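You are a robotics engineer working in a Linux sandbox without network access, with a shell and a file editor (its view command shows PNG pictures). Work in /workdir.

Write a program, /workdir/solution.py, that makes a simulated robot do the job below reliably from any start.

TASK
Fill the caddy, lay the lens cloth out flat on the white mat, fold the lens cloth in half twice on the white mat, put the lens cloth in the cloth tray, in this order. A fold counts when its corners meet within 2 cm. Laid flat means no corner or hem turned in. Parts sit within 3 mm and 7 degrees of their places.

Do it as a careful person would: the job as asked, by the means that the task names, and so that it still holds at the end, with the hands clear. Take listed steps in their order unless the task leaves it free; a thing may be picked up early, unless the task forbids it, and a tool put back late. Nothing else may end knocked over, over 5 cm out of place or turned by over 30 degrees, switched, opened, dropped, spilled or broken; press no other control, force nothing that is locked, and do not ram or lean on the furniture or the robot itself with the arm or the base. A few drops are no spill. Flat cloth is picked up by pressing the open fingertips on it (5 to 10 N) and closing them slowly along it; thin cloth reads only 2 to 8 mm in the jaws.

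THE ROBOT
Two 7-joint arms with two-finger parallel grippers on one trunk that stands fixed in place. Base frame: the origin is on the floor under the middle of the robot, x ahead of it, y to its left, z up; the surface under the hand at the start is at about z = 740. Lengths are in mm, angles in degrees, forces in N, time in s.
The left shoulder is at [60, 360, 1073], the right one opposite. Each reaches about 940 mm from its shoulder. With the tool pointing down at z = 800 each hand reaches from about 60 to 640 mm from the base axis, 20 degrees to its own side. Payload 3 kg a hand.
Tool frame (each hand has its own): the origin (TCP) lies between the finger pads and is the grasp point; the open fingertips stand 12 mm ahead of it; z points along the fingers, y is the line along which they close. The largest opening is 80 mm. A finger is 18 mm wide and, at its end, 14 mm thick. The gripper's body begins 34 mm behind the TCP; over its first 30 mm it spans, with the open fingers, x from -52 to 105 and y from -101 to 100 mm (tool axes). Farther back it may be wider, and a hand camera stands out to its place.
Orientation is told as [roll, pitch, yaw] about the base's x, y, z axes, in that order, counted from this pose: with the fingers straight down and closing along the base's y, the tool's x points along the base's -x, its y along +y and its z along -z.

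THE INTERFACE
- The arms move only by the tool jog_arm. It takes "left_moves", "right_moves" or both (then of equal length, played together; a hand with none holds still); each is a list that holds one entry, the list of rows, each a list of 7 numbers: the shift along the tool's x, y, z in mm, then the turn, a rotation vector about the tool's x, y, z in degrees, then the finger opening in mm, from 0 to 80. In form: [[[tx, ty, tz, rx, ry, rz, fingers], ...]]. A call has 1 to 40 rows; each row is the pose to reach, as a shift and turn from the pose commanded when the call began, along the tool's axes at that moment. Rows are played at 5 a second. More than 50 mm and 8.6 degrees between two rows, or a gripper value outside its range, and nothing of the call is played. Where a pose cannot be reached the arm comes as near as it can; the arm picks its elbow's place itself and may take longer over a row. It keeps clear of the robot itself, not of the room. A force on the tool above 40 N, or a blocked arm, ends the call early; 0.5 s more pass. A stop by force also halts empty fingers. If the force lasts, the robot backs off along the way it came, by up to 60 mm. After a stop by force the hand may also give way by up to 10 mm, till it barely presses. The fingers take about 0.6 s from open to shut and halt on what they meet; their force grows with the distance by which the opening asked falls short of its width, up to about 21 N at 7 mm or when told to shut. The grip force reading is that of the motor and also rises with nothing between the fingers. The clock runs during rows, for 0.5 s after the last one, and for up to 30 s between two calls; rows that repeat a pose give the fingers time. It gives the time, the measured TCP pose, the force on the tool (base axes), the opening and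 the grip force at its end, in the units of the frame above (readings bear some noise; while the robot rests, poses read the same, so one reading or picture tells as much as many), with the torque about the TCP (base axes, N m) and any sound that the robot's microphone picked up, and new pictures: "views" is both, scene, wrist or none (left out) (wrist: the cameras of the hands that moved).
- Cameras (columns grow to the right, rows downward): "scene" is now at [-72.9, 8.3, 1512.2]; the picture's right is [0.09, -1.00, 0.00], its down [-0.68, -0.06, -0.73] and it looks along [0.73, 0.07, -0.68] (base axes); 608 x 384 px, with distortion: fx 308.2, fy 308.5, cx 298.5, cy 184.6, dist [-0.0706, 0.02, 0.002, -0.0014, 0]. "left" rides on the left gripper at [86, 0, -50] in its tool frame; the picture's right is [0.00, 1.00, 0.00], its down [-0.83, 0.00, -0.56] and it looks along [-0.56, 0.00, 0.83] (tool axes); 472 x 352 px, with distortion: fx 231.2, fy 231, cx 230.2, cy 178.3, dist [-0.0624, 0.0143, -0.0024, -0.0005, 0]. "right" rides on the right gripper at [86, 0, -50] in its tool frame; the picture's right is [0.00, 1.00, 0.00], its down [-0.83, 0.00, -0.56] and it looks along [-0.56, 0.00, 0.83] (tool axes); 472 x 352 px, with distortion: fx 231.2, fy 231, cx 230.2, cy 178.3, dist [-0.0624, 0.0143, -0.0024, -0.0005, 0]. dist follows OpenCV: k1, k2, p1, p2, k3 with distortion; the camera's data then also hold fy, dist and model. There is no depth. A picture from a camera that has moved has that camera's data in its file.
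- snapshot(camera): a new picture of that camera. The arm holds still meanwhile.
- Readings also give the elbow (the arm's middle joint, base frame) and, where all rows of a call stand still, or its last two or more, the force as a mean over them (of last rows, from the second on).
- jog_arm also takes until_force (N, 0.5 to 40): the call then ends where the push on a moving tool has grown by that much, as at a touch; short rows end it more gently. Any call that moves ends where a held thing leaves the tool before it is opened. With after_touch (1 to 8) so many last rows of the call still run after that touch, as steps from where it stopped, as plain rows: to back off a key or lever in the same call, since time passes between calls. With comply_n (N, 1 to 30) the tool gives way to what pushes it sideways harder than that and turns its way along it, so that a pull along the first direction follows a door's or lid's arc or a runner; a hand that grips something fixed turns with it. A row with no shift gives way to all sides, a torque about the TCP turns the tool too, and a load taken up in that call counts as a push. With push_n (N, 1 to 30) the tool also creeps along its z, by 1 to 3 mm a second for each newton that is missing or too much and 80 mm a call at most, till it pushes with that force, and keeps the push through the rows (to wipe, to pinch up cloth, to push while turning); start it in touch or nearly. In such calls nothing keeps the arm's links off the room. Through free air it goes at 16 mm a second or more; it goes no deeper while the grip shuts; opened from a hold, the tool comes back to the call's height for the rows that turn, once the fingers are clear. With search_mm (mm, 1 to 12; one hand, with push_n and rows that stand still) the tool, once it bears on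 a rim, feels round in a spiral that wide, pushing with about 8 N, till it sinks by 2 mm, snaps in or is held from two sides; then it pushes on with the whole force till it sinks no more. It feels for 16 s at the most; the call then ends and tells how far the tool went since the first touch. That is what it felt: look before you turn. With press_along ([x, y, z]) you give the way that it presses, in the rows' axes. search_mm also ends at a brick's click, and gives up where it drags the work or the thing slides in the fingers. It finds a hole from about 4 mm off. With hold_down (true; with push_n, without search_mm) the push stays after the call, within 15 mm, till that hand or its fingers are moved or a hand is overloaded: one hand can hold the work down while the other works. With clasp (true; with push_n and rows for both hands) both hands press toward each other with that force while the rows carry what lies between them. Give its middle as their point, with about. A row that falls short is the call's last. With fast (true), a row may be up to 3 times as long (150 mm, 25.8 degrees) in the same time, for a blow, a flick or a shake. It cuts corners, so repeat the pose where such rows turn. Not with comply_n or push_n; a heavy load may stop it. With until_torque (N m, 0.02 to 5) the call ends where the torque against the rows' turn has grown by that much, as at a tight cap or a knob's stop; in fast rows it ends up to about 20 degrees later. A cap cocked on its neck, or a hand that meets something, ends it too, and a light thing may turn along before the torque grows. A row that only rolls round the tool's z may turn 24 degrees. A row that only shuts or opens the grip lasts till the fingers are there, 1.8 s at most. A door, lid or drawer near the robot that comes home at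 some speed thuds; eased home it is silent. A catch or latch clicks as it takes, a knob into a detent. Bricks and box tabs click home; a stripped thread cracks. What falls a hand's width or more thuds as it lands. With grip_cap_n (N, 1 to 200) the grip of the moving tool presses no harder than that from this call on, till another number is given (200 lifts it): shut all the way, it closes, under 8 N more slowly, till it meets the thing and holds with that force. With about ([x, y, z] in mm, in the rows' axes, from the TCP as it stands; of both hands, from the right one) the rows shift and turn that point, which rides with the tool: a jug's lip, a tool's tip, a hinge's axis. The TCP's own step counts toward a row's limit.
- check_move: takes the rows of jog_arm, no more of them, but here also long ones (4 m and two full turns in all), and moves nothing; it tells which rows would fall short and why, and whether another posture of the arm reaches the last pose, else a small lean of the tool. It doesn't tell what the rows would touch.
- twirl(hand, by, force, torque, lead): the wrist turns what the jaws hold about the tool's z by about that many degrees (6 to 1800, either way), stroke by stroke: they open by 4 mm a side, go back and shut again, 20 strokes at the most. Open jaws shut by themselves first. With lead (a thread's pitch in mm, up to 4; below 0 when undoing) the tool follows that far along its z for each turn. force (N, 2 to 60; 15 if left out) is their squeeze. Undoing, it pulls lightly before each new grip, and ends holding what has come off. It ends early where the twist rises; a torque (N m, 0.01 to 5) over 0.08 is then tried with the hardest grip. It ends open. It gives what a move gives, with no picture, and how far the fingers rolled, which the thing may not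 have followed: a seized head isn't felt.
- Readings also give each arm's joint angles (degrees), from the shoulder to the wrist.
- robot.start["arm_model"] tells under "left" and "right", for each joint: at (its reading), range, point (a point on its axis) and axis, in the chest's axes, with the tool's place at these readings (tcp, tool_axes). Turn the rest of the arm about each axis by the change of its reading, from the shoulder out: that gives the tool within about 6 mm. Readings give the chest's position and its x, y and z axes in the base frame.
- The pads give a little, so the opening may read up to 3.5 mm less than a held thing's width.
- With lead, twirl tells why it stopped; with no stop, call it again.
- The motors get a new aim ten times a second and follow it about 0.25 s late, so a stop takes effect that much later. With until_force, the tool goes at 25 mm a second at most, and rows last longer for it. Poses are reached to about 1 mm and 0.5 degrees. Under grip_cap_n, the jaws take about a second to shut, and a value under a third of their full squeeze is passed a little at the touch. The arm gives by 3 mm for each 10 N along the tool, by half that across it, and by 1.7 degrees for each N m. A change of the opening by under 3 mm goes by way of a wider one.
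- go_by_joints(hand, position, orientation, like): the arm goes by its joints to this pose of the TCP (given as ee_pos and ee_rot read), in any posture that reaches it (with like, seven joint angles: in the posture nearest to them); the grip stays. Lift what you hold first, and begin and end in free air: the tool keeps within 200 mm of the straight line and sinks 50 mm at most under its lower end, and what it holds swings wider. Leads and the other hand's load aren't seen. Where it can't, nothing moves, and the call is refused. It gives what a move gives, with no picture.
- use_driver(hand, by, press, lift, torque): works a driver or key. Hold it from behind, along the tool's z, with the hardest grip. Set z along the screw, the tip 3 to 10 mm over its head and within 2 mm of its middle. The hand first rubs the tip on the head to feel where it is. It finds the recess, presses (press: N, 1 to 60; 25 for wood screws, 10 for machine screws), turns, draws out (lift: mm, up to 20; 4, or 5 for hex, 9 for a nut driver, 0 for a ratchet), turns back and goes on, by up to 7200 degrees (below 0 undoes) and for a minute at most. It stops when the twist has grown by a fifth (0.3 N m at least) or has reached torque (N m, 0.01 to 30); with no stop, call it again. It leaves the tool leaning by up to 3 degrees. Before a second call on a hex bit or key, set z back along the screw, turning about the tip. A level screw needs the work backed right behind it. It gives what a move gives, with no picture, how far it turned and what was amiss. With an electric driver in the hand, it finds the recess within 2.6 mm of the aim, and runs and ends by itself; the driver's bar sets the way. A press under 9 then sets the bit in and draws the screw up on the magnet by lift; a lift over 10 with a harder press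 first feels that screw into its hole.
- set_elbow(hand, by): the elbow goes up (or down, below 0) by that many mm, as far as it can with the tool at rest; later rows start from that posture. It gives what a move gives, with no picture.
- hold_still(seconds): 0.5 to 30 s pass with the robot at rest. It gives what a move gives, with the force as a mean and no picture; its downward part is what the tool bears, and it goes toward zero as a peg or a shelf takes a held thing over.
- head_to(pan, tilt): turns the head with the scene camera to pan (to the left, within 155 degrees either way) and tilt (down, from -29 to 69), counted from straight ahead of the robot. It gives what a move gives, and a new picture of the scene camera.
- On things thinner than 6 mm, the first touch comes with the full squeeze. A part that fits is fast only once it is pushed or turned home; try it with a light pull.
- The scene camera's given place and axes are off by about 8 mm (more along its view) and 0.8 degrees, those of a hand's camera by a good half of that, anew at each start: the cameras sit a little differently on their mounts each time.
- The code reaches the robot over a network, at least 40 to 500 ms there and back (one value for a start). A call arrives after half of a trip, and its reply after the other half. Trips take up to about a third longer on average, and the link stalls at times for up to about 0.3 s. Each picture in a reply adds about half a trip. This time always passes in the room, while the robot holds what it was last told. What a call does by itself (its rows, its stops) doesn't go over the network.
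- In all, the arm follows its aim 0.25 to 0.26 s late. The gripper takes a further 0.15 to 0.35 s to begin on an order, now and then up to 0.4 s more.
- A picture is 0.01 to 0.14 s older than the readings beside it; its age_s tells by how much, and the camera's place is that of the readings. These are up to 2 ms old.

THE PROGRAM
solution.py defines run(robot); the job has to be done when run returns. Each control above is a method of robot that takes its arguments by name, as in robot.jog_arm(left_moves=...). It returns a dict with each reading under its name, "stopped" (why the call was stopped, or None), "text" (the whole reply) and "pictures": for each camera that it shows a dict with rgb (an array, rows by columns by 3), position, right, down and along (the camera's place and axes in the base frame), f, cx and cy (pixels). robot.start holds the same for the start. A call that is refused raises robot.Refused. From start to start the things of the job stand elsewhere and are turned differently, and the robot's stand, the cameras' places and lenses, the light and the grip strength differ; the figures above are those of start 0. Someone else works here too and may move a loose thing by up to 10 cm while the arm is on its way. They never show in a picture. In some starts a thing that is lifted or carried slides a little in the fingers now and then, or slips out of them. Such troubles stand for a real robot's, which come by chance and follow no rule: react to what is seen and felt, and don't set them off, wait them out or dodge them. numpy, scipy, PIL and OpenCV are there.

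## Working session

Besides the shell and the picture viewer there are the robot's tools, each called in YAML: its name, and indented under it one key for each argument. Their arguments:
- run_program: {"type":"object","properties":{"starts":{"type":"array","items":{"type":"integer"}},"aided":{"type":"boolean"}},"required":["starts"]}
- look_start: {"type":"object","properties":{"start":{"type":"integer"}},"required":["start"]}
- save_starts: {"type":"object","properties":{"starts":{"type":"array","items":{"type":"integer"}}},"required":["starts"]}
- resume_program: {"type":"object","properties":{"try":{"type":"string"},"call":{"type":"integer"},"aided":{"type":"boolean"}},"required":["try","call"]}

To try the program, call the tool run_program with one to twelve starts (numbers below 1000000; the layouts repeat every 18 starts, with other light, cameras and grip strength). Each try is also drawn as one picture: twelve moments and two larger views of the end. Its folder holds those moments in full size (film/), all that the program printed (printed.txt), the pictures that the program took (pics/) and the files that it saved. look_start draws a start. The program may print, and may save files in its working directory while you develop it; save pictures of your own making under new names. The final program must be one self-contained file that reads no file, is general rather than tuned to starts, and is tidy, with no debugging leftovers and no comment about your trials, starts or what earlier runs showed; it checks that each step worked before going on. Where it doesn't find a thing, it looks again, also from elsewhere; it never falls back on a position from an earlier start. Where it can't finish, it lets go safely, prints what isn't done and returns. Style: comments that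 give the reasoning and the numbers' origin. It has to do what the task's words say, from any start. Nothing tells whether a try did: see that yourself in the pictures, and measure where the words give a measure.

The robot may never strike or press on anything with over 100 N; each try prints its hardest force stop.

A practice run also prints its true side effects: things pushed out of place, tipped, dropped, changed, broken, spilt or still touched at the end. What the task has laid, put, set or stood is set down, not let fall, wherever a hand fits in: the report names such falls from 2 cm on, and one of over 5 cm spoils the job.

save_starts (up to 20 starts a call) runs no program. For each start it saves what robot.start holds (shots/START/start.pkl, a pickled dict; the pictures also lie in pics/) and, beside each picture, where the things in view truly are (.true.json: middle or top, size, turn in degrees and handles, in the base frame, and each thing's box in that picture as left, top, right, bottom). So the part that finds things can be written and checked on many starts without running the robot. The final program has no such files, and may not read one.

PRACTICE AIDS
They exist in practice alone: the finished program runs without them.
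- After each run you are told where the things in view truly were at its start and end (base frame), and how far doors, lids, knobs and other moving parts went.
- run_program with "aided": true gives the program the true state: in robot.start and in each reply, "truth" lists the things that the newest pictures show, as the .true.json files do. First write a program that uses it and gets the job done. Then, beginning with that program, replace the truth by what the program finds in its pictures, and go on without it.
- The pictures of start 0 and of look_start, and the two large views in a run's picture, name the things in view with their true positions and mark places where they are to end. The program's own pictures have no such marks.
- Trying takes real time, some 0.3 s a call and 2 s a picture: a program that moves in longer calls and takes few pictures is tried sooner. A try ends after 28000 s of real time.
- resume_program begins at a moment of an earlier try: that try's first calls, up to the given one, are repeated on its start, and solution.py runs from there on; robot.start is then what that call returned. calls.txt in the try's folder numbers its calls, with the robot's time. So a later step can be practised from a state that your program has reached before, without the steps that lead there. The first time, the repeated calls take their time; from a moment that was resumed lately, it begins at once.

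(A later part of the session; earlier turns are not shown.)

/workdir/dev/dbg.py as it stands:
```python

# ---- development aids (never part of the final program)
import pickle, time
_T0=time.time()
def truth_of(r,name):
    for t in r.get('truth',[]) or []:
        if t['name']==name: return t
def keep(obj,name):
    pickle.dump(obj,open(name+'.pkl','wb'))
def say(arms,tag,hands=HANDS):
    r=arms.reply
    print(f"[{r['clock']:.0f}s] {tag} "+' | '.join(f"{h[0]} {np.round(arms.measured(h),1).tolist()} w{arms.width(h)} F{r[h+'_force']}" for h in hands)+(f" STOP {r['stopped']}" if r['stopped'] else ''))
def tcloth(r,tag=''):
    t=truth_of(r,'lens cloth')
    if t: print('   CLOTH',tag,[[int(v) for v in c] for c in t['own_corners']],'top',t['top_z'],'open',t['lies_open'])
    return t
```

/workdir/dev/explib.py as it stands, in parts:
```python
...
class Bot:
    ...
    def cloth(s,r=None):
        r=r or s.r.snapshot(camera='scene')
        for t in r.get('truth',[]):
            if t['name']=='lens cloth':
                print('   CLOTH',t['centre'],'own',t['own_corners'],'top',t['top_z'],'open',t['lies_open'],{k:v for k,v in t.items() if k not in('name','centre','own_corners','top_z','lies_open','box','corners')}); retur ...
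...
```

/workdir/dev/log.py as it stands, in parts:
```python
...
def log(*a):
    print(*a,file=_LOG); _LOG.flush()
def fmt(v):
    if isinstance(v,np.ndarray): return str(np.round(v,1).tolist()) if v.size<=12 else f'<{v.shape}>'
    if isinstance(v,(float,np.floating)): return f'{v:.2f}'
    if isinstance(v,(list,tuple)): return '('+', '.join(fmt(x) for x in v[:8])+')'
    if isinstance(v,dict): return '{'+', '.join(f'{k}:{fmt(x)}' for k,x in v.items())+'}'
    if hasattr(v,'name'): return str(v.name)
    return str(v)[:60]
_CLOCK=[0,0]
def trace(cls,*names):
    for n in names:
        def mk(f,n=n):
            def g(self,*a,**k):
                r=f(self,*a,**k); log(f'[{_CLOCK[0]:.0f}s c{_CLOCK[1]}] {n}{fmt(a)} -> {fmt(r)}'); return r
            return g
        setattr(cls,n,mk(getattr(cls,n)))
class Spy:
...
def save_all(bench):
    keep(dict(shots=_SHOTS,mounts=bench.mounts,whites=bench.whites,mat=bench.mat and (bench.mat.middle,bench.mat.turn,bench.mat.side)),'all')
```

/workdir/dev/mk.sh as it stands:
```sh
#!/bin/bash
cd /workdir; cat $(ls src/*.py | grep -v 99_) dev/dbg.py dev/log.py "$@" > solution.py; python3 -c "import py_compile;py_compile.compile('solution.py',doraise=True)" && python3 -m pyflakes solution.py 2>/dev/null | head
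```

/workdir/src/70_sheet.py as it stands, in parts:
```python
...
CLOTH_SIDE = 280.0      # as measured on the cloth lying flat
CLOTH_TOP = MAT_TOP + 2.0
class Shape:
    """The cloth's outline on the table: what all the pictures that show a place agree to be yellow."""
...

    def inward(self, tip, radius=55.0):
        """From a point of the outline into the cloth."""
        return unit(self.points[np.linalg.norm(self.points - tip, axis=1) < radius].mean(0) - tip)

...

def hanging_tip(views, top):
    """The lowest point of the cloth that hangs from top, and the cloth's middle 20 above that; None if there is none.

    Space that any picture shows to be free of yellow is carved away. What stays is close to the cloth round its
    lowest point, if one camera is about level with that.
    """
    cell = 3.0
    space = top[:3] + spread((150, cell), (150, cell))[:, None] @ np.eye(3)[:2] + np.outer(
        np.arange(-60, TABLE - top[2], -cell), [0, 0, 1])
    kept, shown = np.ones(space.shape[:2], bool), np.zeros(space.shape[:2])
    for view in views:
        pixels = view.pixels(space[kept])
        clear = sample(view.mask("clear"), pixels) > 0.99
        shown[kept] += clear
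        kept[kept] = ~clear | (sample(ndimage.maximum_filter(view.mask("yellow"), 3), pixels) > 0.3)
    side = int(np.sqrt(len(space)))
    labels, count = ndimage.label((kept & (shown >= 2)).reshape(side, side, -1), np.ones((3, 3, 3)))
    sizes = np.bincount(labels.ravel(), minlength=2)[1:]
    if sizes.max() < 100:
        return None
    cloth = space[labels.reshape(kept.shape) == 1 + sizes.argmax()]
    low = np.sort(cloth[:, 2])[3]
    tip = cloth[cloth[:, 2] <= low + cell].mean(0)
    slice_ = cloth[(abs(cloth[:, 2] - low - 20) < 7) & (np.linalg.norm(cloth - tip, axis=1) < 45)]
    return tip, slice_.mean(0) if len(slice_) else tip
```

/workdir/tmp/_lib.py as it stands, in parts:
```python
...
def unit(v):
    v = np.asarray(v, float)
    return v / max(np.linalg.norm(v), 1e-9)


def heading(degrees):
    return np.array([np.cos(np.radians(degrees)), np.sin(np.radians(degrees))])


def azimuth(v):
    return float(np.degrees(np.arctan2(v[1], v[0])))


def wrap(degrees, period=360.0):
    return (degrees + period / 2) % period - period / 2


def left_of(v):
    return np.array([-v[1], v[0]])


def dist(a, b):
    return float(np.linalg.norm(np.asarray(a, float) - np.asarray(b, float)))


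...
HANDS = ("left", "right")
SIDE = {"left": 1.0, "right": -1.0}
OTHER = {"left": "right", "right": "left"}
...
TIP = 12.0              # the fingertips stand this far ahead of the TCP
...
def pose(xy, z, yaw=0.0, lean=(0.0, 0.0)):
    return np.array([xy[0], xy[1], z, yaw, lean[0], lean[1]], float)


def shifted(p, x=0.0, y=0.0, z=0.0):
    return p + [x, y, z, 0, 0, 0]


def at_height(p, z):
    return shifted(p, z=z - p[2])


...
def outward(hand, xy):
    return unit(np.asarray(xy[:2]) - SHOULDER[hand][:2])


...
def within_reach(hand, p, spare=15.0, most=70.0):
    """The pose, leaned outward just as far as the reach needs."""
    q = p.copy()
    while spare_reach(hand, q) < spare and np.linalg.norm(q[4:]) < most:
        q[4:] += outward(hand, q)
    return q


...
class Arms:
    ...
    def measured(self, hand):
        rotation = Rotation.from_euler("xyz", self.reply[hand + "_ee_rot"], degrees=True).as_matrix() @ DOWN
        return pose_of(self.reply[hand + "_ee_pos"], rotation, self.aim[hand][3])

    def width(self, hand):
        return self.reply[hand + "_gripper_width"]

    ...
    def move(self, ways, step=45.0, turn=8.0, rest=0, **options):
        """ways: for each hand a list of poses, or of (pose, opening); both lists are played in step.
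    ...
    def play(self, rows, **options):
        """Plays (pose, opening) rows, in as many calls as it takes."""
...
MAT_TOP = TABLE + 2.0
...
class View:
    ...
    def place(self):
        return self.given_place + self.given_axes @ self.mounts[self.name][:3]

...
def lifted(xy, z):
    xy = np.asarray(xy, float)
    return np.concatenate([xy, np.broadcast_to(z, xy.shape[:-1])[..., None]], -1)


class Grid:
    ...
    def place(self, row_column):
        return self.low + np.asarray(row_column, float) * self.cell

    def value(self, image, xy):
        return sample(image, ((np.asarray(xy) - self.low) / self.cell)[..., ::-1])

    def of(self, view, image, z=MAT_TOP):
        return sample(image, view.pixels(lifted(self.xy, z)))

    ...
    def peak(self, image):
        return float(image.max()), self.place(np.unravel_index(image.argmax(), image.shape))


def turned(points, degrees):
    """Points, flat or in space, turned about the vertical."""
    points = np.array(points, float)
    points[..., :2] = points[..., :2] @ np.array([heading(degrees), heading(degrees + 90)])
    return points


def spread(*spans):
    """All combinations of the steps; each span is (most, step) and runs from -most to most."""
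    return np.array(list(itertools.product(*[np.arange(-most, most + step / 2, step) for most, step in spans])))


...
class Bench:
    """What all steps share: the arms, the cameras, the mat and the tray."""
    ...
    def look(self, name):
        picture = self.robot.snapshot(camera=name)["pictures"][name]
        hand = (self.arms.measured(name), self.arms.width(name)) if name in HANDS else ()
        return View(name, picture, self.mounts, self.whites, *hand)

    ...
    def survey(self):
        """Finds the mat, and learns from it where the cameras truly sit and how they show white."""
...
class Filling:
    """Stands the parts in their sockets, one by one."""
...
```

```bash
cd /workdir; for s in 0 1 3 4 13; do echo "== $s"; grep -v "shot.*hang" runs/025_start$s/log.txt | sed 's/\[[0-9]*s c\([0-9]*\)\] /c\1 /' | cut -c1-190 | head -24; done
```

```text
== 0
c12 shot 6 right heap own [[706, -206, 741], [669, -293, 753], [651, -304, 744], [641, -154, 741]] top 802.0 open 0.22
c14 pinch {'right': ('[678.2, -217.7, 755.6, 89.9, -0.2, -0.1]', 7.2, [-1.4, 1.6, 5.6])} None
c15 !! jog_arm stopped: stopped in row 3 (right hand): the held thing left the tool; the commanded pose is now the measured one
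   off top right [46.7, -218.2, -408.0, -0.2, 0.3, -0.1] [19.2, 34.8, -6.4, 108.5, 5.8, 36.8, -80.6]
  tip2 ([609.7, -143.9, 742.8], [610.3, -135.1, 760.7]) true [718.0, -207.0, 741.0]
c20 !! jog_arm stopped: stopped in row 8 (left hand): the force on the tool passed its limit at 40 N (the readings are from after the stop); the commanded pose is now the measured one
   off p3 left [2.7, 14.9, 14.3, -0.6, -1.0, -0.3] [-95.6, -57.8, 123.7, 124.0, 139.9, 73.1, -130.4]
  tip3 [610.1, -143.9, 742.8] [610.4, -135.1, 760.7] true [718.0, -207.0, 741.0]
c22 !! jog_arm stopped: stopped in row 3 (left hand): the force on the tool passed its limit at 40 N (the readings are from after the stop); the commanded pose is now the measured one
   off g left [-35.8, 124.3, 29.8, 0.7, -1.3, 4.8] [-94.1, -59.8, 123.7, 120.3, 138.1, 66.8, -125.6]
  length 488.75 w 0.0 0.0
c25 stretch 414.13 0.0 0.0 None
c26 shot 10 scene diag own [[718, -207, 741], [669, -291, 747], [644, -299, 741], [642, -152, 741]] top 781.0 open 0.21
c30 shot 11 right tri own [[718, -207, 741], [669, -291, 747], [644, -299, 741], [642, -153, 741]] top 780.0 open 0.21
== 1
c12 shot 6 right heap own [[699, -506, 741], [651, -594, 741], [576, -590, 741], [525, -395, 738]] top 788.0 open 0.33
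c14 pinch {'right': ('[665.3, -526.9, 756.3, 89.7, -0.1, 0.1]', 8.6, [-2.1, -0.2, 5.3])} None
   off p1 left [0.2, 154.2, 17.7, -25.2, -18.4, -18.8] [114.3, -35.6, -88.2, 164.7, -1.1, -32.6, -42.2]
  tip2 ([586.3, -28.5, 1001.2], [593.7, -45.2, 1018.5]) true [584.0, -152.0, 1011.0]
   off p3 left [-0.2, -0.2, -3.1, -0.4, -0.1, 0.2] [114.1, -51.2, -91.1, 145.3, -13.5, -2.3, -51.9]
  tip3 [584.9, -84.0, 1013.3] [600.1, -84.1, 1030.3] true [583.0, -151.0, 1011.0]
  length 212.20 w 0.0 2.4
   off top left [2.2, 94.5, -99.4, 0.6, -12.1, 0.3] [163.8, -57.3, -92.7, 76.1, -52.8, 85.3, -28.8]
  tip2 ([667.3, -149.1, 742.5], [654.1, -167.4, 759.2]) true [528.0, -343.0, 739.0]
c32 !! jog_arm stopped: stopped in row 6 (right hand): the force on the tool passed its limit at 40 N (the readings are from after the stop); the commanded pose is now the measured one
   off p3 right [-5.6, -2.4, 14.7, 0.6, -1.1, -0.1] [7.2, 33.6, -13.9, 124.7, 93.2, 63.6, -153.0]
  tip3 [666.2, -179.7, 742.5] [657.0, -187.0, 759.8] true [528.0, -343.0, 739.0]
c34 !! jog_arm stopped: stopped in row 3 (right hand): the force on the tool passed its limit at 40 N (the readings are from after the stop); the commanded pose is now the measured one
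   off g right [-46.3, -97.3, 31.2, -1.9, -1.0, -5.6] [10.2, 33.5, -13.5, 124.1, 94.6, 56.8, -149.9]
  length 472.53 w 1.8 0.0
c37 stretch 417.11 0.0 1.8 None
c38 shot 13 scene diag own [[655, -384, 1014], [656, -388, 1002], [648, -333, 901], [644, -312, 927]] top 1142.0 open 0.13
c42 shot 14 right tri own [[787, -438, 741], [804, -467, 741], [771, -393, 749], [784, -353, 743]] top 832.0 open 0.22
== 3
c12 shot 6 right heap own [[684, -131, 741], [614, -177, 740], [546, -177, 741], [555, -40, 761]] top 789.0 open 0.33
c14 pinch {'right': ('[643.3, -124.5, 758.2, 89.8, 0.2, -0.0]', 6.9, [-0.3, 1.9, 6.3])} None
c15 !! jog_arm stopped: stopped in row 3 (right hand): the held thing left the tool; the commanded pose is now the measured one
   off top right [11.8, -174.5, -407.4, -0.1, -2.2, -1.9] [26.9, 34.0, -5.0, 109.6, 4.5, 36.4, -70.7]
  tip2 ([604.3, -70.5, 742.6], [600.8, -69.7, 760.3]) true [692.0, -141.0, 741.0]
c20 !! jog_arm stopped: stopped in row 8 (left hand): the force on the tool passed its limit at 40 N (the readings are from after the stop); the commanded pose is now the measured one
   off p3 left [3.6, 13.3, 14.3, -0.3, -0.8, 0.0] [-109.0, -45.4, 131.6, 129.5, 130.4, 70.6, -141.9]
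  tip3 [565.3, -44.6, 742.5] [565.3, -44.6, 760.3] true [692.0, -141.0, 741.0]
c22 !! jog_arm stopped: stopped in row 3 (left hand): the force on the tool passed its limit at 53 N (the readings are from after the stop); the commanded pose is now the measured one
   off g left [-6.7, 107.2, 29.0, -2.6, -2.5, 5.8] [-105.3, -47.4, 130.1, 127.9, 128.7, 65.3, -140.1]
  length 483.53 w 0.1 0.0
c25 stretch 418.74 0.1 0.0 None
c26 shot 10 scene diag own [[692, -141, 741], [625, -188, 741], [546, -177, 741], [531, 41, 741]] top 790.0 open 0.36
c27 !! jog_arm stopped: stopped in row 21 (left hand): the force on the tool passed its limit at 58 N (the readings are from after the stop); the commanded pose is now the measured one
c30 shot 11 right tri own [[692, -141, 741], [625, -188, 741], [546, -177, 741], [531, 41, 741]] top 790.0 open 0.36
== 4
c12 shot 6 right heap own [[664, -95, 741], [641, -195, 741], [516, -175, 660], [532, -23, 674]] top 790.0 open 0.26
c14 pinch {'right': ('[632.0, -113.1, 761.2, 90.0, -0.1, -0.1]', 6.4, [-0.8, -3.5, 9.2])} None
   off top right [-1.5, 0.7, -4.5, -0.1, 0.1, 0.2] [39.8, 29.6, -6.5, 54.8, 3.5, 92.4, -55.4]
  tip2 ([607.2, 65.8, 989.1], [613.1, 72.9, 1007.2]) true [605.0, 74.0, 974.0]
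  tip3 [607.8, 65.6, 989.1] [613.4, 73.0, 1007.3] true [605.0, 74.0, 974.0]
  length 224.48 w 1.9 3.8
   off p1 right [-1.3, 0.1, -3.7, -0.1, 0.0, 0.2] [-40.2, -63.5, 93.6, 145.9, 147.6, 28.1, -84.3]
   off p2 right [-2.3, -0.2, -4.1, 0.0, 0.0, 0.2] [-94.5, -50.2, 93.4, 133.4, 111.5, 96.5, -127.9]
  tip2 ([661.2, 19.1, 902.0], [663.0, 20.5, 920.2]) true [660.0, 19.0, 897.0]
   off p3 right [-2.2, -0.7, -3.0, 0.0, -0.3, 0.3] [-93.6, -53.6, 101.5, 129.0, 123.7, 85.2, -121.6]
  tip3 [661.9, 19.3, 902.1] [663.0, 20.2, 920.1] true [661.0, 21.0, 897.0]
   off g right [-3.1, 1.0, -3.5, -0.2, 0.2, 0.3] [-96.1, -60.7, 111.3, 110.9, 132.0, 73.0, -112.9]
  length 313.05 w 2.2 1.9
   off top right [-2.2, 0.8, -3.9, 0.1, -0.0, 0.2] [-109.1, -57.3, 86.3, 50.2, 67.0, 110.0, -74.9]
  tip2 ([676.5, 73.8, 902.0], [672.2, 74.1, 919.8]) true [676.0, 75.0, 896.0]
  tip3 [675.8, 74.5, 902.0] [671.7, 74.6, 919.8] true [675.0, 75.0, 896.0]
  length 313.94 w 1.6 2.2
   off p1 right [-3.4, -0.8, -3.8, -0.1, -0.0, 0.0] [-39.6, -64.3, 93.6, 146.4, 147.1, 28.3, -83.1]
   off p2 right [-1.2, -0.2, -3.8, -0.0, 0.1, -0.1] [-94.3, -51.8, 92.9, 133.3, 112.4, 97.3, -127.2]
  tip2 ([628.5, -49.5, 902.2], [623.8, -44.7, 920.4]) true [628.0, -54.0, 898.0]
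   off p3 right [-1.0, -0.5, -3.8, 0.0, 0.0, -0.0] [-92.5, -52.7, 95.8, 138.5, 119.8, 91.9, -127.3]
  tip3 [628.6, -48.3, 904.4] [623.2, -43.3, 923.5] true [627.0, -54.0, 898.0]
  length 320.40 w 1.8 1.6
c63 stretch 411.15 79.9 1.8 None
== 13
c12 shot 6 right heap own [[652, -91, 741], [598, -146, 740], [528, -136, 692], [517, 63, 727]] top 792.0 open 0.3
c14 pinch {'right': ('[621.2, -87.5, 756.4, 89.8, 0.2, -0.1]', 2.6, [-0.9, 2.2, 5.7])} None
   off top right [0.0, -1.7, -3.3, 0.1, -0.1, -0.1] [39.2, 31.1, -0.7, 54.0, 0.5, 85.0, -51.5]
  tip2 ([563.4, 126.9, 1042.9], [572.0, 116.0, 1060.7]) true [565.0, 89.0, 1043.0]
  tip3 [563.1, 118.6, 1046.2] [573.5, 113.5, 1063.6] true [565.0, 88.0, 1043.0]
  length 176.23 w 2.0 2.2
   off p2 right [0.4, -1.4, -4.0, 0.1, -0.2, 0.1] [-89.9, -54.4, 93.8, 131.7, 117.2, 95.0, -123.0]
  tip2 ([607.1, 44.3, 893.3], [611.0, 41.7, 911.4]) true [605.0, 41.0, 889.0]
   off p3 right [-0.2, -1.0, -4.3, 0.2, -0.5, 0.3] [-83.1, -55.5, 98.5, 137.1, 128.0, 85.3, -121.6]
  tip3 [606.0, 44.4, 893.2] [610.0, 41.3, 911.4] true [604.0, 41.0, 889.0]
   off g right [-2.4, -1.4, -3.8, 0.3, -0.6, 0.3] [-86.5, -61.2, 108.8, 118.7, 135.6, 73.1, -113.4]
  length 324.63 w 2.3 2.0
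   off top right [1.7, -1.6, -3.2, 0.1, -0.3, 0.2] [-107.6, -59.1, 85.7, 49.1, 72.1, 103.5, -71.1]
  tip2 ([590.0, 110.7, 904.7], [584.1, 128.4, 922.2]) true [590.0, 136.0, 903.0]
  tip3 [588.5, 129.9, 911.0] [584.0, 134.1, 929.6] true [590.0, 137.0, 903.0]
  length 305.76 w 1.7 2.0
   off p2 right [0.9, -2.2, -3.1, -0.2, -0.4, 0.3] [-90.2, -54.7, 93.7, 131.5, 117.2, 95.7, -122.5]
  tip2 ([676.7, 43.3, 908.1], [656.9, 39.4, 926.9]) true [663.0, 40.0, 906.0]
   off p3 right [0.3, -2.1, -3.2, -0.1, -0.2, 0.1] [-90.0, -57.6, 99.1, 129.3, 126.6, 86.4, -118.1]
  tip3 [661.0, 39.3, 911.0] [655.4, 39.9, 929.5] true [663.0, 40.0, 905.0]
   off g right [-0.7, -2.1, -3.0, -0.1, -0.3, 0.1] [-92.9, -63.6, 108.2, 110.7, 133.5, 73.8, -109.3]
  length 307.57 w 1.6 1.7
c63 stretch 411.33 79.9 1.6 None
c64 shot 19 scene diag own [[631, -67, 1114], [571, -80, 937], [672, 93, 824], [686, -21, 913]] top 1145.0 open 0.15
```

```bash
cd /workdir; python3 - <<'E'
p='src/70_sheet.py'; s=open(p).read()
old=s[s.index('    def inward(self'):s.index('def hanging_tip')]
new='''    def corners(self):
        """The outline's sharp points: their places, the ways into the cloth from them and their angles."""
        radius = 40.0
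        disc = spread((radius, 2), (radius, 2))
        disc = disc[np.linalg.norm(disc, axis=1) <= radius]
        filled = self.grid.value(self.mask, self.rim[:, None] + disc)
        angles = 360 * filled.mean(1)
        sharpest = ndimage.minimum_filter1d(angles, 25, mode="wrap")
        found = []
        for i in np.flatnonzero((angles == sharpest) & (angles < 150)):
            if all(dist(self.rim[i], other[0]) > 20 for other in found):
                found.append((self.rim[i], unit(filled[i] @ disc), angles[i]))
        return found

    def hems(self):
        """Pairs of square corners with a whole side of the cloth between them, best first: the left corner, the
        right one and the way into the cloth."""
        found = []
        for (a, into_a, angle_a), (b, into_b, angle_b) in itertools.combinations(self.corners(), 2):
            along = unit(b - a)
            inward = left_of(along) * np.sign(left_of(along) @ (into_a + into_b))
            skew = max(abs(wrap(azimuth(into) - azimuth(inward + way))) for into, way in ((into_a, along), (into_b, -along)))
            outside = np.max((a - self.rim) @ inward)
            # In turn: the side's length, the corners' angles, their directions, and cloth beyond the hem.
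            flaws = np.array([abs(dist(a, b) - CLOTH_SIDE) / 35, max(abs(angle_a - 98), abs(angle_b - 98)) / 30,
                              skew / 28, outside / 25])
            if flaws.max() < 1:
                found.append((flaws.sum(), *((a, b) if a[1] > b[1] else (b, a)), inward))
        return [f[1:] for f in sorted(found, key=lambda f: f[0])]

    def box(self):
        """The smallest rectangle round the outline: its middle, the turn of its sides, and its size along them."""
        turn = wrap(cv2.minAreaRect(self.rim.astype(np.float32))[2], 90)
        local = turned(self.rim, -turn)
        return turned((local.min(0) + local.max(0)) / 2, turn), turn, np.ptp(local, axis=0) + self.grid.cell


'''
s=s.replace(old,new); open(p,'w').write(s)
E
cat > src/80_cloth.py <<'E'

# --------------------------------------------------------------------------------- handling the cloth

class Mishap(Exception):
    """A try that has come to nothing. The cloth is put down and taken as it then lies."""


class Handling:
    """The moves that all work on the cloth is made of."""

    TOUCH = CLOTH_TOP + TIP     # the TCP's height when the fingertips rest on the cloth
    BITE = 48.0                 # the opening for a pinch; under 44 the cloth does not rise between the fingers
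    INSET = (42.0, 18.0)        # a pinch this far from two hems has both fingertips wholly on the cloth

    def __init__(self, bench):
        self.bench, self.arms, self.mat = bench, bench.arms, bench.mat
        self.holding = set()

    def carry(self, ways, **options):
        """Plays a move that has to run to its end, with the cloth still in the hands that hold it."""
        done = self.arms.move(ways, **options)
        self.check(done)

    def check(self, done=True):
        # Shut jaws read up to 1, one layer of cloth 1.5 or more.
        empty = {h for h in self.holding if self.arms.width(h) < 1.2}
        self.holding -= empty
        if empty or not done:
            raise Mishap("the cloth is not in the fingers" if empty else self.arms.reply["stopped"])

    def facing(self, middle, gap, z, tilt=0.0):
        """Poses gap apart across the table, with each camera on the outside, where there is room for it."""
        return {h: within_reach(h, pose(middle + np.array([0, SIDE[h] * gap / 2]), z, -90 * SIDE[h], (0, -tilt * SIDE[h])))
                for h in HANDS}

    def together(self, *stations, **options):
        self.carry({h: [s[h] for s in stations] for h in stations[0]}, **options)

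    def pinch(self, takes, opening=BITE, force=6.0):
        """Presses the open fingertips on the cloth and closes them slowly along it."""
        self.together({h: (at_height(p, 860), opening) for h, p in takes.items()},
                      {h: shifted(p, z=8) for h, p in takes.items()}, step=40)
        openings = [opening] * 4 + list(np.arange(opening - 4, 0, -4)) + [0, 0, 0]
        done = self.arms.play({h: [(self.arms.aim[h], w) for w in openings] for h in takes}, push_n=force)
        self.holding |= set(takes)
        self.check(done)

    def release(self, hands, opening=BITE, rise=110.0):
        self.holding -= set(hands)
        self.arms.grip({h: opening for h in hands}, rows=2)
        self.arms.move({h: [shifted(self.arms.aim[h], z=rise)] for h in hands}, step=30)

    def stretch(self, most):
        """Draws the hands apart till the cloth between them is taut, and gives their distance then."""
        left, right = (self.arms.aim[h] for h in HANDS)
        step = unit(left[:3] - right[:3]) * (most - dist(left[:3], right[:3])) / 2
        taut = not self.arms.move({"left": [shifted(left, *step)], "right": [shifted(right, *-step)]},
                                  step=2.5, until_force=2.5)
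        self.check()
        return dist(*(self.arms.aim[h][:3] for h in HANDS)) if taut else np.inf

    def view_from_above(self, hand, xy, yaw=0.0):
        """The camera stands 340 over the table, and 300 either way round xy shows clear of the fingers."""
        spot = within_reach(hand, pose(xy - 60 * heading(yaw), 1030, yaw))
        ways = {hand: [at_height(self.arms.aim[hand], max(self.arms.aim[hand][2], 900)), (spot, 80)]}
        if not self.holding:
            other = OTHER[hand]
            ways[other] = [at_height(self.arms.aim[other], max(self.arms.aim[other][2], 900)),
                           (pose((480, xy[1] + 380 * SIDE[other]), 1030, -20 * SIDE[other]), 80)]
        self.carry(ways, rest=2)
        return self.bench.look(hand)

    def see(self, xy):
        hand = "right" if xy[1] < 0 else "left"
        return Shape([self.view_from_above(hand, xy)])


class Spreading(Handling):
    """Lays the cloth out flat.

    The lowest point of a hanging cloth is a corner, and the lowest point under that one is the opposite corner. Held
    by both, the cloth is laid down as a triangle, whose tip is a neighbour of either. Hung from two neighbours it
    opens out. A corner taken in the air may be twisted, so the cloth is laid once more by the two free ones.
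    """

    def __init__(self, bench):
        super().__init__(bench)
        # Between the shoulders, but over the mat's side of the tray and the caddy, should the cloth slip.
        self.spot = np.array([self.mat.middle[0] - 60, np.clip(0, self.mat.middle[1] - 130, self.mat.middle[1] + 50)])
        # On the mat with 5 and 8 to spare, as near to both arms as can be.
        room = (self.mat.side - CLOTH_SIDE) / 2
        self.place = self.mat.middle + [5 - room, np.clip(-self.mat.middle[1], 8 - room, room - 8)]

    def gather(self, shape):
        """Takes hold of the cloth where it is broadest, away from the table's edge. Gives the hand."""
        x = shape.grid.xy[..., 0]
        _, xy = shape.grid.peak((np.minimum(shape.depth, 40) + x / 50) * (shape.depth > 0))
        hand = "right" if xy[1] < 60 else "left"
        self.pinch({hand: within_reach(hand, pose(xy, self.TOUCH + 4, -90 * SIDE[hand]))}, opening=72, force=5)
        self.carry({hand: [shifted(self.arms.aim[hand], z=80)]}, step=15)
        return hand

    def take_lowest(self, holder):
        """The other hand takes the lowest point from the side; both end level with each other."""
        arms, hand = self.arms, OTHER[holder]
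        top = within_reach(holder, pose(self.spot, 1200, -90 * SIDE[holder]))
        yaw = azimuth(outward(hand, self.spot)) - 25 * SIDE[hand]

        def aside(point, back, across=0.0):
            # Leaning by 60 the camera looks level, and the palm passes the cloth above the tip.
            return pose(point[:2] - back * heading(yaw) + across * SIDE[hand] * heading(yaw + 90), point[2], yaw,
                        60 * heading(yaw))

        middle = lifted(self.spot, 980)
        self.carry({holder: [at_height(arms.aim[holder], 1170), top],
                    hand: [(at_height(arms.aim[hand], max(arms.aim[hand][2], 1000)), 80), aside(middle, 190, 130)]}, rest=4)
        views = [self.bench.look(hand)]
        self.carry({hand: [aside(middle, 200, -30)]}, rest=2)
        for last in (False, True):
            views.append(self.bench.look(hand))
            found = hanging_tip(views, top)
            if found is None or found[0][2] < 815:
                raise Mishap("the hanging cloth's tip was not seen")
            grip = found[1]
            if not last:
                self.carry({hand: [aside(grip + [0, 0, 25], 130)]}, rest=2)
        self.carry({hand: [aside(grip, 70), aside(grip, -2)]}, step=25, rest=1)
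        arms.grip({hand: 0}, rows=2)
        self.holding.add(hand)
        self.check()
        # On an arc, so that the hands keep their distance.
        gap = np.clip(dist(top[:3], grip) - 25, 170, 320)
        ends = self.facing(self.spot, gap, 1120, 10)
        vias = {h: (arms.aim[h] + ends[h]) / 2 for h in HANDS}
        between = vias[hand][:3] - vias[holder][:3]
        wider = unit(between) * (gap - np.linalg.norm(between)) / 2
        self.together({hand: shifted(vias[hand], *wider), holder: shifted(vias[holder], *-wider)}, ends, step=35)

    def drop_end(self, hand):
        self.holding.discard(hand)
        self.arms.grip({hand: 80}, rows=2)
        self.carry({hand: [shifted(self.arms.aim[hand], y=110 * SIDE[hand], z=20)]})

    def hold_diagonal(self, holder):
        """Gives the distance between the grips."""
        self.take_lowest(holder)
        for _ in range(3):
            self.drop_end(holder)
            holder = OTHER[holder]
            self.take_lowest(holder)
            gap = self.stretch(410)
            if 335 < gap < np.inf:
                return gap
        raise Mishap("no two opposite corners were found")

    def lay_toward(self, gap, depth, end):
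        """Lays the hanging cloth down while drawing it toward the robot. Its lower edge has to meet the mat at a
        flat angle, or it would be rolled under."""
        stations = [(depth + 50, depth + 40), (depth + 50, depth + 8), (depth - 10, depth - 25), (25, 45), (0, 24)]
        self.together(*[self.facing(end + [x, 0], gap, MAT_TOP + z, 8) for x, z in stations], step=30, rest=1)

    def hold_neighbours(self, gap):
        """From the diagonal hold: lays the triangle, and the right hand changes over to the upper layer's tip."""
        middle = np.array([self.mat.middle[0] - 180, self.place[1] - 10])
        self.lay_toward(gap - 6, 205, middle)
        self.release(["right"])
        shape = Shape([self.view_from_above("right", middle + [90, -20], 80)])
        if shape.area < 0.3 * CLOTH_SIDE ** 2:
            raise Mishap("the cloth does not lie as a triangle")
        tip = shape.rim[shape.rim[:, 0] > shape.rim[:, 0].max() - 5].mean(0)
        to_left, to_right = (unit(middle + [0, SIDE[h] * gap / 2] - tip) for h in HANDS)
        take = pose(tip + 50 * to_right + 30 * to_left, self.TOUCH, azimuth(to_left))
        self.pinch({"right": within_reach("right", take)})
        self.together(self.facing(middle + [80, 40], 200, 900, 10), self.facing(middle + [130, 0], 200, 1110, 10), step=30)
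        gap = self.stretch(300)
        if gap == np.inf:
            raise Mishap("the hands do not hold one hem")
        return gap

    def take_hem(self, left, right, inward):
        """Pinches the two corners of a hem and lifts the cloth clear. Gives the distance between the grips."""
        along = unit(right - left)
        takes = {h: pose(corner + self.INSET[0] * inward + self.INSET[1] * SIDE[h] * along, self.TOUCH,
                         -90 * SIDE[h] + wrap(azimuth(along) + 90)) for h, corner in zip(HANDS, (left, right))}
        self.pinch({h: within_reach(h, p, 8) for h, p in takes.items()})
        gap = dist(*(p[:2] for p in takes.values()))
        self.together({h: shifted(self.arms.aim[h], *(40 * inward), 80) for h in HANDS}, step=20)
        self.together(self.facing(self.place - [40, 0], gap, 1060), step=35, rest=2)
        return gap

    def lay_away(self, gap):
        depth, end = CLOTH_SIDE - self.INSET[0], self.place + [CLOTH_SIDE / 2 - self.INSET[0], 0]
        stations = [(depth + 45, depth + 40), (depth + 45, depth + 8), (depth - 15, depth - 25), (15, 60), (0, 45), (0, 22)]
        self.together(*[self.facing(end - [x, 0], gap, MAT_TOP + z) for x, z in stations], step=25, rest=1)
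E
cat > dev/cl.py <<'E'

# ---- cloth experiment helpers
def tc(v):
    t=truth_of({'truth':v.truth},'lens cloth')
    return t and f"own {[[int(x) for x in c] for c in t['own_corners']]} top {t['top_z']} open {t['lies_open']}"
_lk3=Bench.look
def _lk4(self,name):
    v=_lk3(self,name)
    if getattr(self,'cloth_log',0): log(f'[{_CLOCK[0]:.0f}s c{_CLOCK[1]}] shot {v.shot} {name}',tc(v))
    return v
Bench.look=_lk4
_ht=hanging_tip
def hanging_tip(views,top):
    r=_ht(views,top); log('  tip',fmt(r)); return r
_ca=Handling.carry
def _ca2(self,ways,**k):
    _ca(self,ways,**k)
    for h,w in ways.items():
        g=w[-1][0] if isinstance(w[-1],tuple) else w[-1]; e=self.arms.measured(h)-g
        if np.abs(e).max()>6 and 'push_n' not in k: log(f'   c{_CLOCK[1]} off',h,fmt(g),fmt(e),self.arms.reply[h+'_joint angles'])
Handling.carry=_ca2
_pi=Handling.pinch
def _pi2(self,takes,*a,**k):
    try: _pi(self,takes,*a,**k)
    finally: log(f'[{_CLOCK[0]:.0f}s c{_CLOCK[1]}] pinch',*[f'{h[0]} {fmt(self.arms.measured(h))} w{self.arms.width(h)} F{self.arms.reply[h+"_force"][2]}' for h in takes])
Handling.pinch=_pi2
trace(Handling,'stretch')
def begin(robot):
    if 'left_ee_pos' not in robot.start: robot.start=robot.hold_still(seconds=.5)
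    return Bench(Spy(robot))
def desc(s):
    mid,turn,size=s.box()
    log('  shape area',fmt(s.area/280**2),'box',fmt(mid),fmt(turn),fmt(size),'corners',[(c[0].astype(int).tolist(),int(c[2])) for c in s.corners()],'hems',len(s.hems()))
E
cat > dev/x3.py <<'E'
def run(robot):
    b=begin(robot); A=b.arms
    try:
        b.survey(); Filling(b).run(); log('filled',_CLOCK); b.cloth_log=1
        c=Spreading(b); xy=Shape(b.first_views).points.mean(0)
        for t in range(3):
            s=c.see(xy); xy=s.points.mean(0)
            try: h=c.gather(s); break
            except Mishap as e: log('mishap',e); A.move({k:[(at_height(A.aim[k],1000),80)] for k in HANDS})
        gap=c.hold_diagonal(h); gap=c.hold_neighbours(gap); b.look('scene')
        c.lay_toward(gap-4,255,np.array([545,c.place[1]])); c.release(HANDS)
        s=c.see(c.place); desc(s)
        far=[h for h in s.hems() if h[2][0]<-0.5]
        if not far: raise Mishap('no far hem')
        gap=c.take_hem(*far[0]); b.look('scene'); c.lay_away(gap); log('laid',_CLOCK); c.release(HANDS)
        s=c.see(c.place); desc(s); print('laid')
    except (Trouble,Mishap) as e: print('TROUBLE',e)
    finally: save_all(b); print(round(time.time()-_T0))
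E
dev/mk.sh dev/cl.py dev/x3.py
```

```text
(no output)
```

run_program:
  starts: [0,1,3,6,13,16]
  aided: true

```text
start 0: the program ran to its end; ended at 300 s after 147 calls; force stops 0; side effects: clean cloth is still touched; picture: runs/026_start0/film.png
truly, at the start (base frame, mm): air blower middle [728.0, 377.0, 794.0], turned 11.0 degrees; fluid bottle middle [697.0, 539.0, 782.0], turned 88.0 degrees; swab tube middle [704.0, 437.0, 780.0], turned -103.0 degrees; dust brush middle [677.0, 316.0, 773.0], turned 123.0 degrees; tissue pack middle [609.0, 508.0, 770.0], turned -55.0 degrees; lens cloth middle [636.0, -218.0, 760.0], its own corners [[706.0, -206.0, 741.0], [669.0, -293.0, 753.0], [651.0, -304.0, 744.0], [641.0, -154.0, 741.0]], 22% lying open; white mat top [740.0, 100.0, 742.0], turned -90.0 degrees; clean tray top [850.0, -239.0, 744.0], turned -83.0 degrees; cloth tray middle [850.0, -239.0, 750.0], turned -83.0 degrees
truly, at the end (base frame, mm): air blower middle [809.0, 508.0, 802.0], turned 10.0 degrees; fluid bottle middle [808.0, 453.0, 790.0], turned -107.0 degrees; swab tube middle [808.0, 406.0, 788.0], turned -88.0 degrees; dust brush middle [809.0, 363.0, 781.0], turned 124.0 degrees; tissue pack middle [808.0, 321.0, 778.0], turned 1.0 degrees; lens cloth middle [622.0, 68.0, 743.0], its own corners [[584.0, -59.0, 745.0], [746.0, -66.0, 744.0], [708.0, 202.0, 742.0], [574.0, 205.0, 750.0]], 76% lying open; white mat top [740.0, 100.0, 742.0], turned -90.0 degrees; clean tray top [850.0, -239.0, 744.0], turned -83.0 degrees; cloth tray middle [850.0, -239.0, 750.0], turned -83.0 degrees; caddy middle [808.0, 415.0, 752.0], turned -90.0 degrees; leaflet middle [1070.0, 106.0, 873.0], turned -85.0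 degrees
TROUBLE the cloth is not in the fingers
581

start 1: the program ran to its end; ended at 128 s after 61 calls; force stops 0; side effects: none; picture: runs/026_start1/film.png
truly, at the start (base frame, mm): air blower middle [585.0, 291.0, 794.0], turned -29.0 degrees; fluid bottle middle [756.0, 276.0, 782.0], turned 165.0 degrees; swab tube middle [618.0, 166.0, 780.0], turned 29.0 degrees; dust brush middle [587.0, 12.0, 773.0], turned -112.0 degrees; tissue pack middle [678.0, 201.0, 770.0], turned -48.0 degrees; lens cloth middle [607.0, -513.0, 756.0], its own corners [[699.0, -506.0, 741.0], [651.0, -594.0, 741.0], [576.0, -590.0, 741.0], [525.0, -395.0, 738.0]], 33% lying open; white mat top [740.0, -200.0, 742.0], turned -90.0 degrees; clean tray top [943.0, -471.0, 744.0], turned -73.0 degrees; caddy middle [810.0, 115.0, 752.0], turned -90.0 degrees
truly, at the end (base frame, mm): dust brush middle [587.0, 12.0, 773.0], turned -112.0 degrees; lens cloth middle [607.0, -513.0, 756.0], its own corners [[699.0, -506.0, 741.0], [651.0, -594.0, 741.0], [576.0, -590.0, 741.0], [525.0, -395.0, 738.0]], 33% lying open; white mat top [740.0, -200.0, 742.0], turned -90.0 degrees; clean tray top [943.0, -471.0, 744.0], turned -73.0 degrees
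TROUBLE the air blower was not found
144

start 3: the program ran to its end; ended at 193 s after 107 calls; force stops 0; side effects: clean cloth is still touched; picture: runs/026_start3/film.png
truly, at the start (base frame, mm): air blower middle [641.0, 382.0, 795.0], turned -2.0 degrees; fluid bottle middle [738.0, 602.0, 782.0], turned -110.0 degrees; swab tube middle [682.0, 479.0, 780.0], turned 5.0 degrees; dust brush middle [744.0, 401.0, 773.0], turned -40.0 degrees; tissue pack middle [574.0, 432.0, 770.0], turned 60.0 degrees; lens cloth middle [578.0, -101.0, 754.0], its own corners [[684.0, -131.0, 741.0], [614.0, -177.0, 740.0], [546.0, -177.0, 741.0], [555.0, -40.0, 761.0]], 33% lying open; white mat top [740.0, 200.0, 742.0], turned -90.0 degrees; clean tray top [893.0, -94.0, 744.0], turned -97.0 degrees; cloth tray middle [893.0, -94.0, 750.0], turned -97.0 degrees
truly, at the end (base frame, mm): lens cloth middle [672.0, 87.0, 1131.0], its own corners [[686.0, 36.0, 1186.0], [638.0, 52.0, 1119.0], [658.0, 60.0, 996.0], [707.0, 143.0, 1022.0]], 14% lying open; white mat top [740.0, 200.0, 742.0], turned -90.0 degrees; clean tray top [893.0, -94.0, 744.0], turned -97.0 degrees
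TROUBLE the cloth is not in the fingers
285

start 6: the program ran to its end; ended at 323 s after 168 calls; force stops 0; side effects: none; picture: runs/026_start6/film.png
truly, at the start (base frame, mm): air blower middle [689.0, 542.0, 794.0], turned -101.0 degrees; fluid bottle middle [663.0, 451.0, 782.0], turned 97.0 degrees; swab tube middle [717.0, 263.0, 782.0], turned 116.0 degrees; dust brush middle [761.0, 340.0, 775.0], turned 160.0 degrees; tissue pack middle [575.0, 649.0, 770.0], turned -100.0 degrees; lens cloth middle [599.0, -106.0, 760.0], its own corners [[663.0, -75.0, 741.0], [662.0, -163.0, 752.0], [612.0, -182.0, 741.0], [598.0, -16.0, 741.0]], 21% lying open; white mat top [740.0, 200.0, 742.0], turned -90.0 degrees; clean tray top [896.0, -119.0, 744.0], turned -105.0 degrees; caddy middle [810.0, 515.0, 752.0], turned -90.0 degrees
truly, at the end (base frame, mm): air blower middle [808.0, 608.0, 802.0], turned -101.0 degrees; fluid bottle middle [809.0, 553.0, 790.0], turned 112.0 degrees; swab tube middle [808.0, 507.0, 788.0], turned 116.0 degrees; dust brush middle [809.0, 464.0, 781.0], turned 161.0 degrees; tissue pack middle [808.0, 421.0, 778.0], turned -180.0 degrees; lens cloth middle [599.0, -106.0, 760.0], its own corners [[663.0, -75.0, 741.0], [662.0, -163.0, 752.0], [612.0, -182.0, 741.0], [598.0, -16.0, 741.0]], 21% lying open; white mat top [740.0, 200.0, 742.0], turned -90.0 degrees; clean tray top [896.0, -119.0, 744.0], turned -105.0 degrees
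TROUBLE the air blower was not found
361

start 13: the program ran to its end; ended at 259 s after 128 calls; force stops 0; side effects: clean cloth is still touched; picture: runs/026_start13/film.png
truly, at the start (base frame, mm): air blower middle [583.0, 677.0, 794.0], turned -127.0 degrees; fluid bottle middle [741.0, 503.0, 782.0], turned -174.0 degrees; swab tube middle [674.0, 491.0, 780.0], turned -142.0 degrees; dust brush middle [605.0, 539.0, 773.0], turned -141.0 degrees; tissue pack middle [674.0, 548.0, 770.0], turned -6.0 degrees; lens cloth middle [558.0, -72.0, 748.0], its own corners [[652.0, -91.0, 741.0], [598.0, -146.0, 740.0], [528.0, -136.0, 692.0], [517.0, 63.0, 727.0]], 30% lying open; white mat top [740.0, 250.0, 742.0], turned -90.0 degrees; clean tray top [836.0, -68.0, 744.0], turned -88.0 degrees; cloth tray middle [836.0, -68.0, 750.0], turned -88.0 degrees; caddy middle [810.0, 565.0, 752.0], turned -90.0 degrees
truly, at the end (base frame, mm): air blower middle [808.0, 658.0, 802.0], turned -128.0 degrees; fluid bottle middle [808.0, 604.0, 790.0], turned 36.0 degrees; swab tube middle [808.0, 557.0, 788.0], turned -142.0 degrees; dust brush middle [809.0, 513.0, 781.0], turned -155.0 degrees; tissue pack middle [809.0, 471.0, 778.0], turned 1.0 degrees; lens cloth middle [683.0, 286.0, 968.0], its own corners [[685.0, 328.0, 800.0], [714.0, 271.0, 875.0], [701.0, 330.0, 1081.0], [697.0, 284.0, 939.0]], 11% lying open; white mat top [740.0, 250.0, 742.0], turned -90.0 degrees; clean tray top [836.0, -68.0, 744.0], turned -88.0 degrees; cloth tray middle [836.0, -68.0, 750.0], turned -88.0 degrees
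TROUBLE the cloth is not in the fingers
481

start 16: the program ran to its end; ended at 340 s after 155 calls; force stops 0; side effects: none; picture: runs/026_start16/film.png
truly, at the start (base frame, mm): air blower middle [692.0, 411.0, 794.0], turned -64.0 degrees; fluid bottle middle [668.0, 549.0, 782.0], turned -121.0 degrees; swab tube middle [655.0, 301.0, 780.0], turned 85.0 degrees; dust brush middle [741.0, 160.0, 775.0], turned 176.0 degrees; tissue pack middle [695.0, 341.0, 770.0], turned -177.0 degrees; lens cloth middle [609.0, -225.0, 757.0], its own corners [[692.0, -250.0, 741.0], [596.0, -316.0, 752.0], [563.0, -292.0, 741.0], [581.0, -95.0, 764.0]], 33% lying open; white mat top [740.0, 100.0, 742.0], turned -90.0 degrees; clean tray top [851.0, -208.0, 744.0], turned -90.0 degrees; caddy middle [810.0, 415.0, 752.0], turned -90.0 degrees
truly, at the end (base frame, mm): air blower middle [810.0, 508.0, 802.0], turned -64.0 degrees; fluid bottle middle [809.0, 453.0, 790.0], turned -121.0 degrees; swab tube middle [809.0, 406.0, 788.0], turned 85.0 degrees; dust brush middle [810.0, 363.0, 781.0], turned 175.0 degrees; tissue pack middle [809.0, 321.0, 778.0], turned 180.0 degrees; lens cloth middle [728.0, 71.0, 745.0], its own corners [[608.0, -77.0, 745.0], [858.0, -49.0, 745.0], [842.0, 215.0, 743.0], [587.0, 196.0, 743.0]], 91% lying open; white mat top [740.0, 100.0, 742.0], turned -90.0 degrees; clean tray top [851.0, -208.0, 744.0], turned -90.0 degrees; cloth tray middle [851.0, -208.0, 750.0], turned -90.0 degrees
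laid
663
```

```bash
cd /workdir; for s in 0 3 13 16; do echo "== $s"; sed -n '/^filled/,$p' runs/026_start$s/log.txt | sed 's/\[[0-9]*s c\([0-9]*\)\] /c\1 /; s/, /,/g' | awk '/shot/{l=$0; if(p)next; p=1} !/shot/{p=0} {print}' | cut -c1-170 ; done
```

```text
== 0
filled [161.7,92]
c94 shot 37 right own [[706,-206,741],[669,-293,753],[651,-304,744],[641,-154,741]] top 802.0 open 0.22
c96 pinch r [665.8,-221.8,757.1,90.2,0.3,0.0] w12.2 F4.9
c99 shot 38 left own [[672,-27,1086],[709,-39,1184],[642,-30,997],[714,34,955]] top 1213.0 open 0.14
  tip ([687.5,51.2,968.4],[677.9,43.8,985.9])
c103 shot 40 left own [[671,-26,1087],[709,-39,1184],[638,-30,998],[708,34,955]] top 1214.0 open 0.13
  tip ([687.5,51.2,968.4],[677.9,43.8,985.9])
c110 shot 41 right own [[681,6,980],[669,-53,917],[687,17,1050],[683,11,1162]] top 1224.0 open 0.16
  tip ([674.0,-46.4,920.6],[678.6,-46.4,937.8])
c114 shot 43 right own [[682,6,980],[667,-48,917],[687,17,1050],[683,11,1162]] top 1224.0 open 0.16
  tip ([673.9,-46.3,920.6],[678.6,-46.4,937.8])
c118 stretch(410) -> 321.42
c122 shot 44 left own [[674,7,962],[679,-13,1191],[704,-12,1005],[659,58,863]] top 1221.0 open 0.17
  tip ([686.2,7.1,863.5],[687.1,8.4,880.8])
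c126 shot 46 left own [[674,0,962],[680,-13,1191],[705,-16,1005],[654,59,863]] top 1221.0 open 0.16
  tip ([671.6,37.5,866.8],[672.5,38.5,883.9])
c130 stretch(410) -> 376.70
c135 shot 47 right own [[723,77,743],[521,-96,726],[614,56,743],[560,268,767]] top 783.0 open 0.58
c137 pinch r [666.5,61.1,755.7,130.8,0.2,0.2] w2.4 F7.0
c139 stretch(300) -> 247.64
c140 shot 48 scene own [[727,-61,1091],[693,-68,886],[690,196,903],[690,207,1112]] top 1128.0 open 0.13
  shape area 0.68 box [647.0,68.0] -0.55 [206.5,276.5] corners [([546,-68],95),([748,-64],104),([732,204],101),([548,202],96)] hems 2
c147 pinch l [692.3,181.5,755.5,-86.8,0.4,-0.3] w2.4 F3.4 r [705.3,-48.1,755.7,93.3,0.3,0.0] w0.0 F4.5
== 3
filled [162.1,94]
c96 shot 37 right own [[684,-131,741],[614,-177,740],[546,-177,741],[555,-40,761]] top 789.0 open 0.33
c98 pinch r [630.8,-122.6,755.4,90.2,0.2,0.1] w3.6 F5.5
c101 shot 38 left own [[686,36,1186],[638,52,1120],[657,62,996],[708,145,1023]] top 1213.0 open 0.14
  tip ([653.2,89.1,998.7],[667.3,83.8,1015.3])
c105 shot 40 left own [[686,35,1186],[638,51,1120],[659,60,996],[707,143,1022]] top 1213.0 open 0.14
  tip ([565.4,204.3,995.6],[570.9,203.2,1012.5])
== 13
filled [169.0,94]
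c96 shot 37 right own [[652,-91,741],[598,-146,740],[528,-136,692],[517,63,727]] top 792.0 open 0.3
c98 pinch r [608.5,-87.7,755.7,89.7,0.2,0.3] w4.6 F4.8
c101 shot 38 left own [[699,132,1180],[690,55,1125],[702,129,977],[725,171,1041]] top 1219.0 open 0.11
  tip ([692.5,143.0,986.0],[687.6,142.3,1003.8])
c105 shot 40 left own [[699,132,1180],[691,55,1125],[704,129,977],[724,175,1041]] top 1219.0 open 0.11
  tip ([692.5,143.0,986.0],[687.6,142.3,1003.8])
c112 shot 41 right own [[658,51,895],[682,87,963],[697,123,1159],[654,69,1037]] top 1217.0 open 0.13
  tip ([663.3,53.6,899.4],[677.8,58.9,917.2])
c116 shot 43 right own [[657,48,894],[681,84,963],[697,123,1158],[657,68,1037]] top 1216.0 open 0.13
  tip ([665.1,56.2,901.8],[678.9,59.0,920.1])
c120 stretch(410) -> 356.91
c125 shot 44 right own [[546,50,744],[709,180,747],[590,389,743],[665,238,743]] top 785.0 open 0.5
c127 pinch r [653.1,175.6,756.8,124.1,3.8,3.5] w1.2 F7.2
== 16
filled [170.6,92]
c94 shot 37 right own [[692,-250,741],[596,-316,752],[563,-292,741],[581,-95,764]] top 797.0 open 0.33
c96 pinch r [646.0,-247.2,757.4,89.8,-0.2,0.3] w4.6 F5.7
c99 shot 38 left own [[701,-3,1175],[659,-55,1134],[649,14,1052],[735,18,1036]] top 1223.0 open 0.17
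  tip ([710.9,52.4,1031.3],[709.6,50.8,1048.9])
c103 shot 40 left own [[701,-3,1175],[660,-55,1134],[649,15,1052],[739,21,1037]] top 1223.0 open 0.17
  tip ([692.1,85.2,1031.6],[679.8,81.8,1048.8])
c110 shot 41 right own [[652,-18,954],[644,-44,922],[732,-11,1065],[712,-2,1130]] top 1217.0 open 0.12
  tip ([646.1,-33.1,926.4],[654.3,-35.0,943.8])
c114 shot 43 right own [[653,-14,954],[642,-35,922],[731,-12,1064],[712,-2,1130]] top 1217.0 open 0.13
  tip ([646.1,-33.1,926.4],[654.3,-35.0,943.8])
c118 stretch(410) -> 312.11
c122 shot 44 left own [[675,29,995],[677,-17,1220],[667,-15,981],[718,44,879]] top 1228.0 open 0.17
  tip ([730.7,13.0,881.6],[724.9,18.5,898.9])
c126 shot 46 left own [[673,27,994],[677,-17,1220],[672,-18,982],[715,38,879]] top 1228.0 open 0.17
  tip ([723.1,28.9,893.1],[718.6,30.5,910.8])
c130 stretch(410) -> 366.80
c135 shot 47 right own [[715,36,743],[581,-9,780],[580,111,743],[576,249,743]] top 785.0 open 0.53
c137 pinch r [657.0,28.4,755.8,125.2,0.3,-0.0] w1.9 F6.6
c139 stretch(300) -> 255.44
c140 shot 48 scene own [[724,-78,1081],[675,-76,916],[688,190,922],[696,193,1067]] top 1127.0 open 0.18
  shape area 0.59 box [631.5,66.0] 0.45 [183.1,284.9] corners [([546,-76],93),([714,-64],96),([704,208],95),([540,194],93)] hems 2
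c147 pinch l [665.4,187.9,755.7,-87.8,-0.1,-0.3] w1.6 F5.4 r [672.4,-46.8,755.5,91.9,0.2,0.4] w1.7 F5.0
c150 shot 50 scene own [[666,-68,837],[689,-55,1012],[701,214,1049],[683,200,818]] top 1058.0 open 0.16
laid [332.2,151]
c155 shot 51 left own [[608,-77,745],[858,-49,745],[842,215,743],[587,196,743]] top 765.0 open 0.91
  shape area 0.86 box [722.6,70.1] 4.57 [261.2,276.8] corners [([612,-76],99),([856,-46],98),([836,214],96),([588,192],104)] hems 4
```

```bash
cd /workdir; for s in 1 6; do echo "== $s"; grep -v "refit\|plan\|route\|confirm.*False" runs/026_start$s/log.txt | sed 's/\[[0-9]*s c\([0-9]*\)\] /c\1 /; s/, /,/g' | cut -c1-150 | tail -n 16; done; grep "confirm.* 0 " runs/026_start6/log.txt | tail -5
```

```text
== 1
c26 !! jog_arm stopped: stopped in row 1 (left hand): the held thing left the tool; the commanded pose is now the measured one
== 6
```

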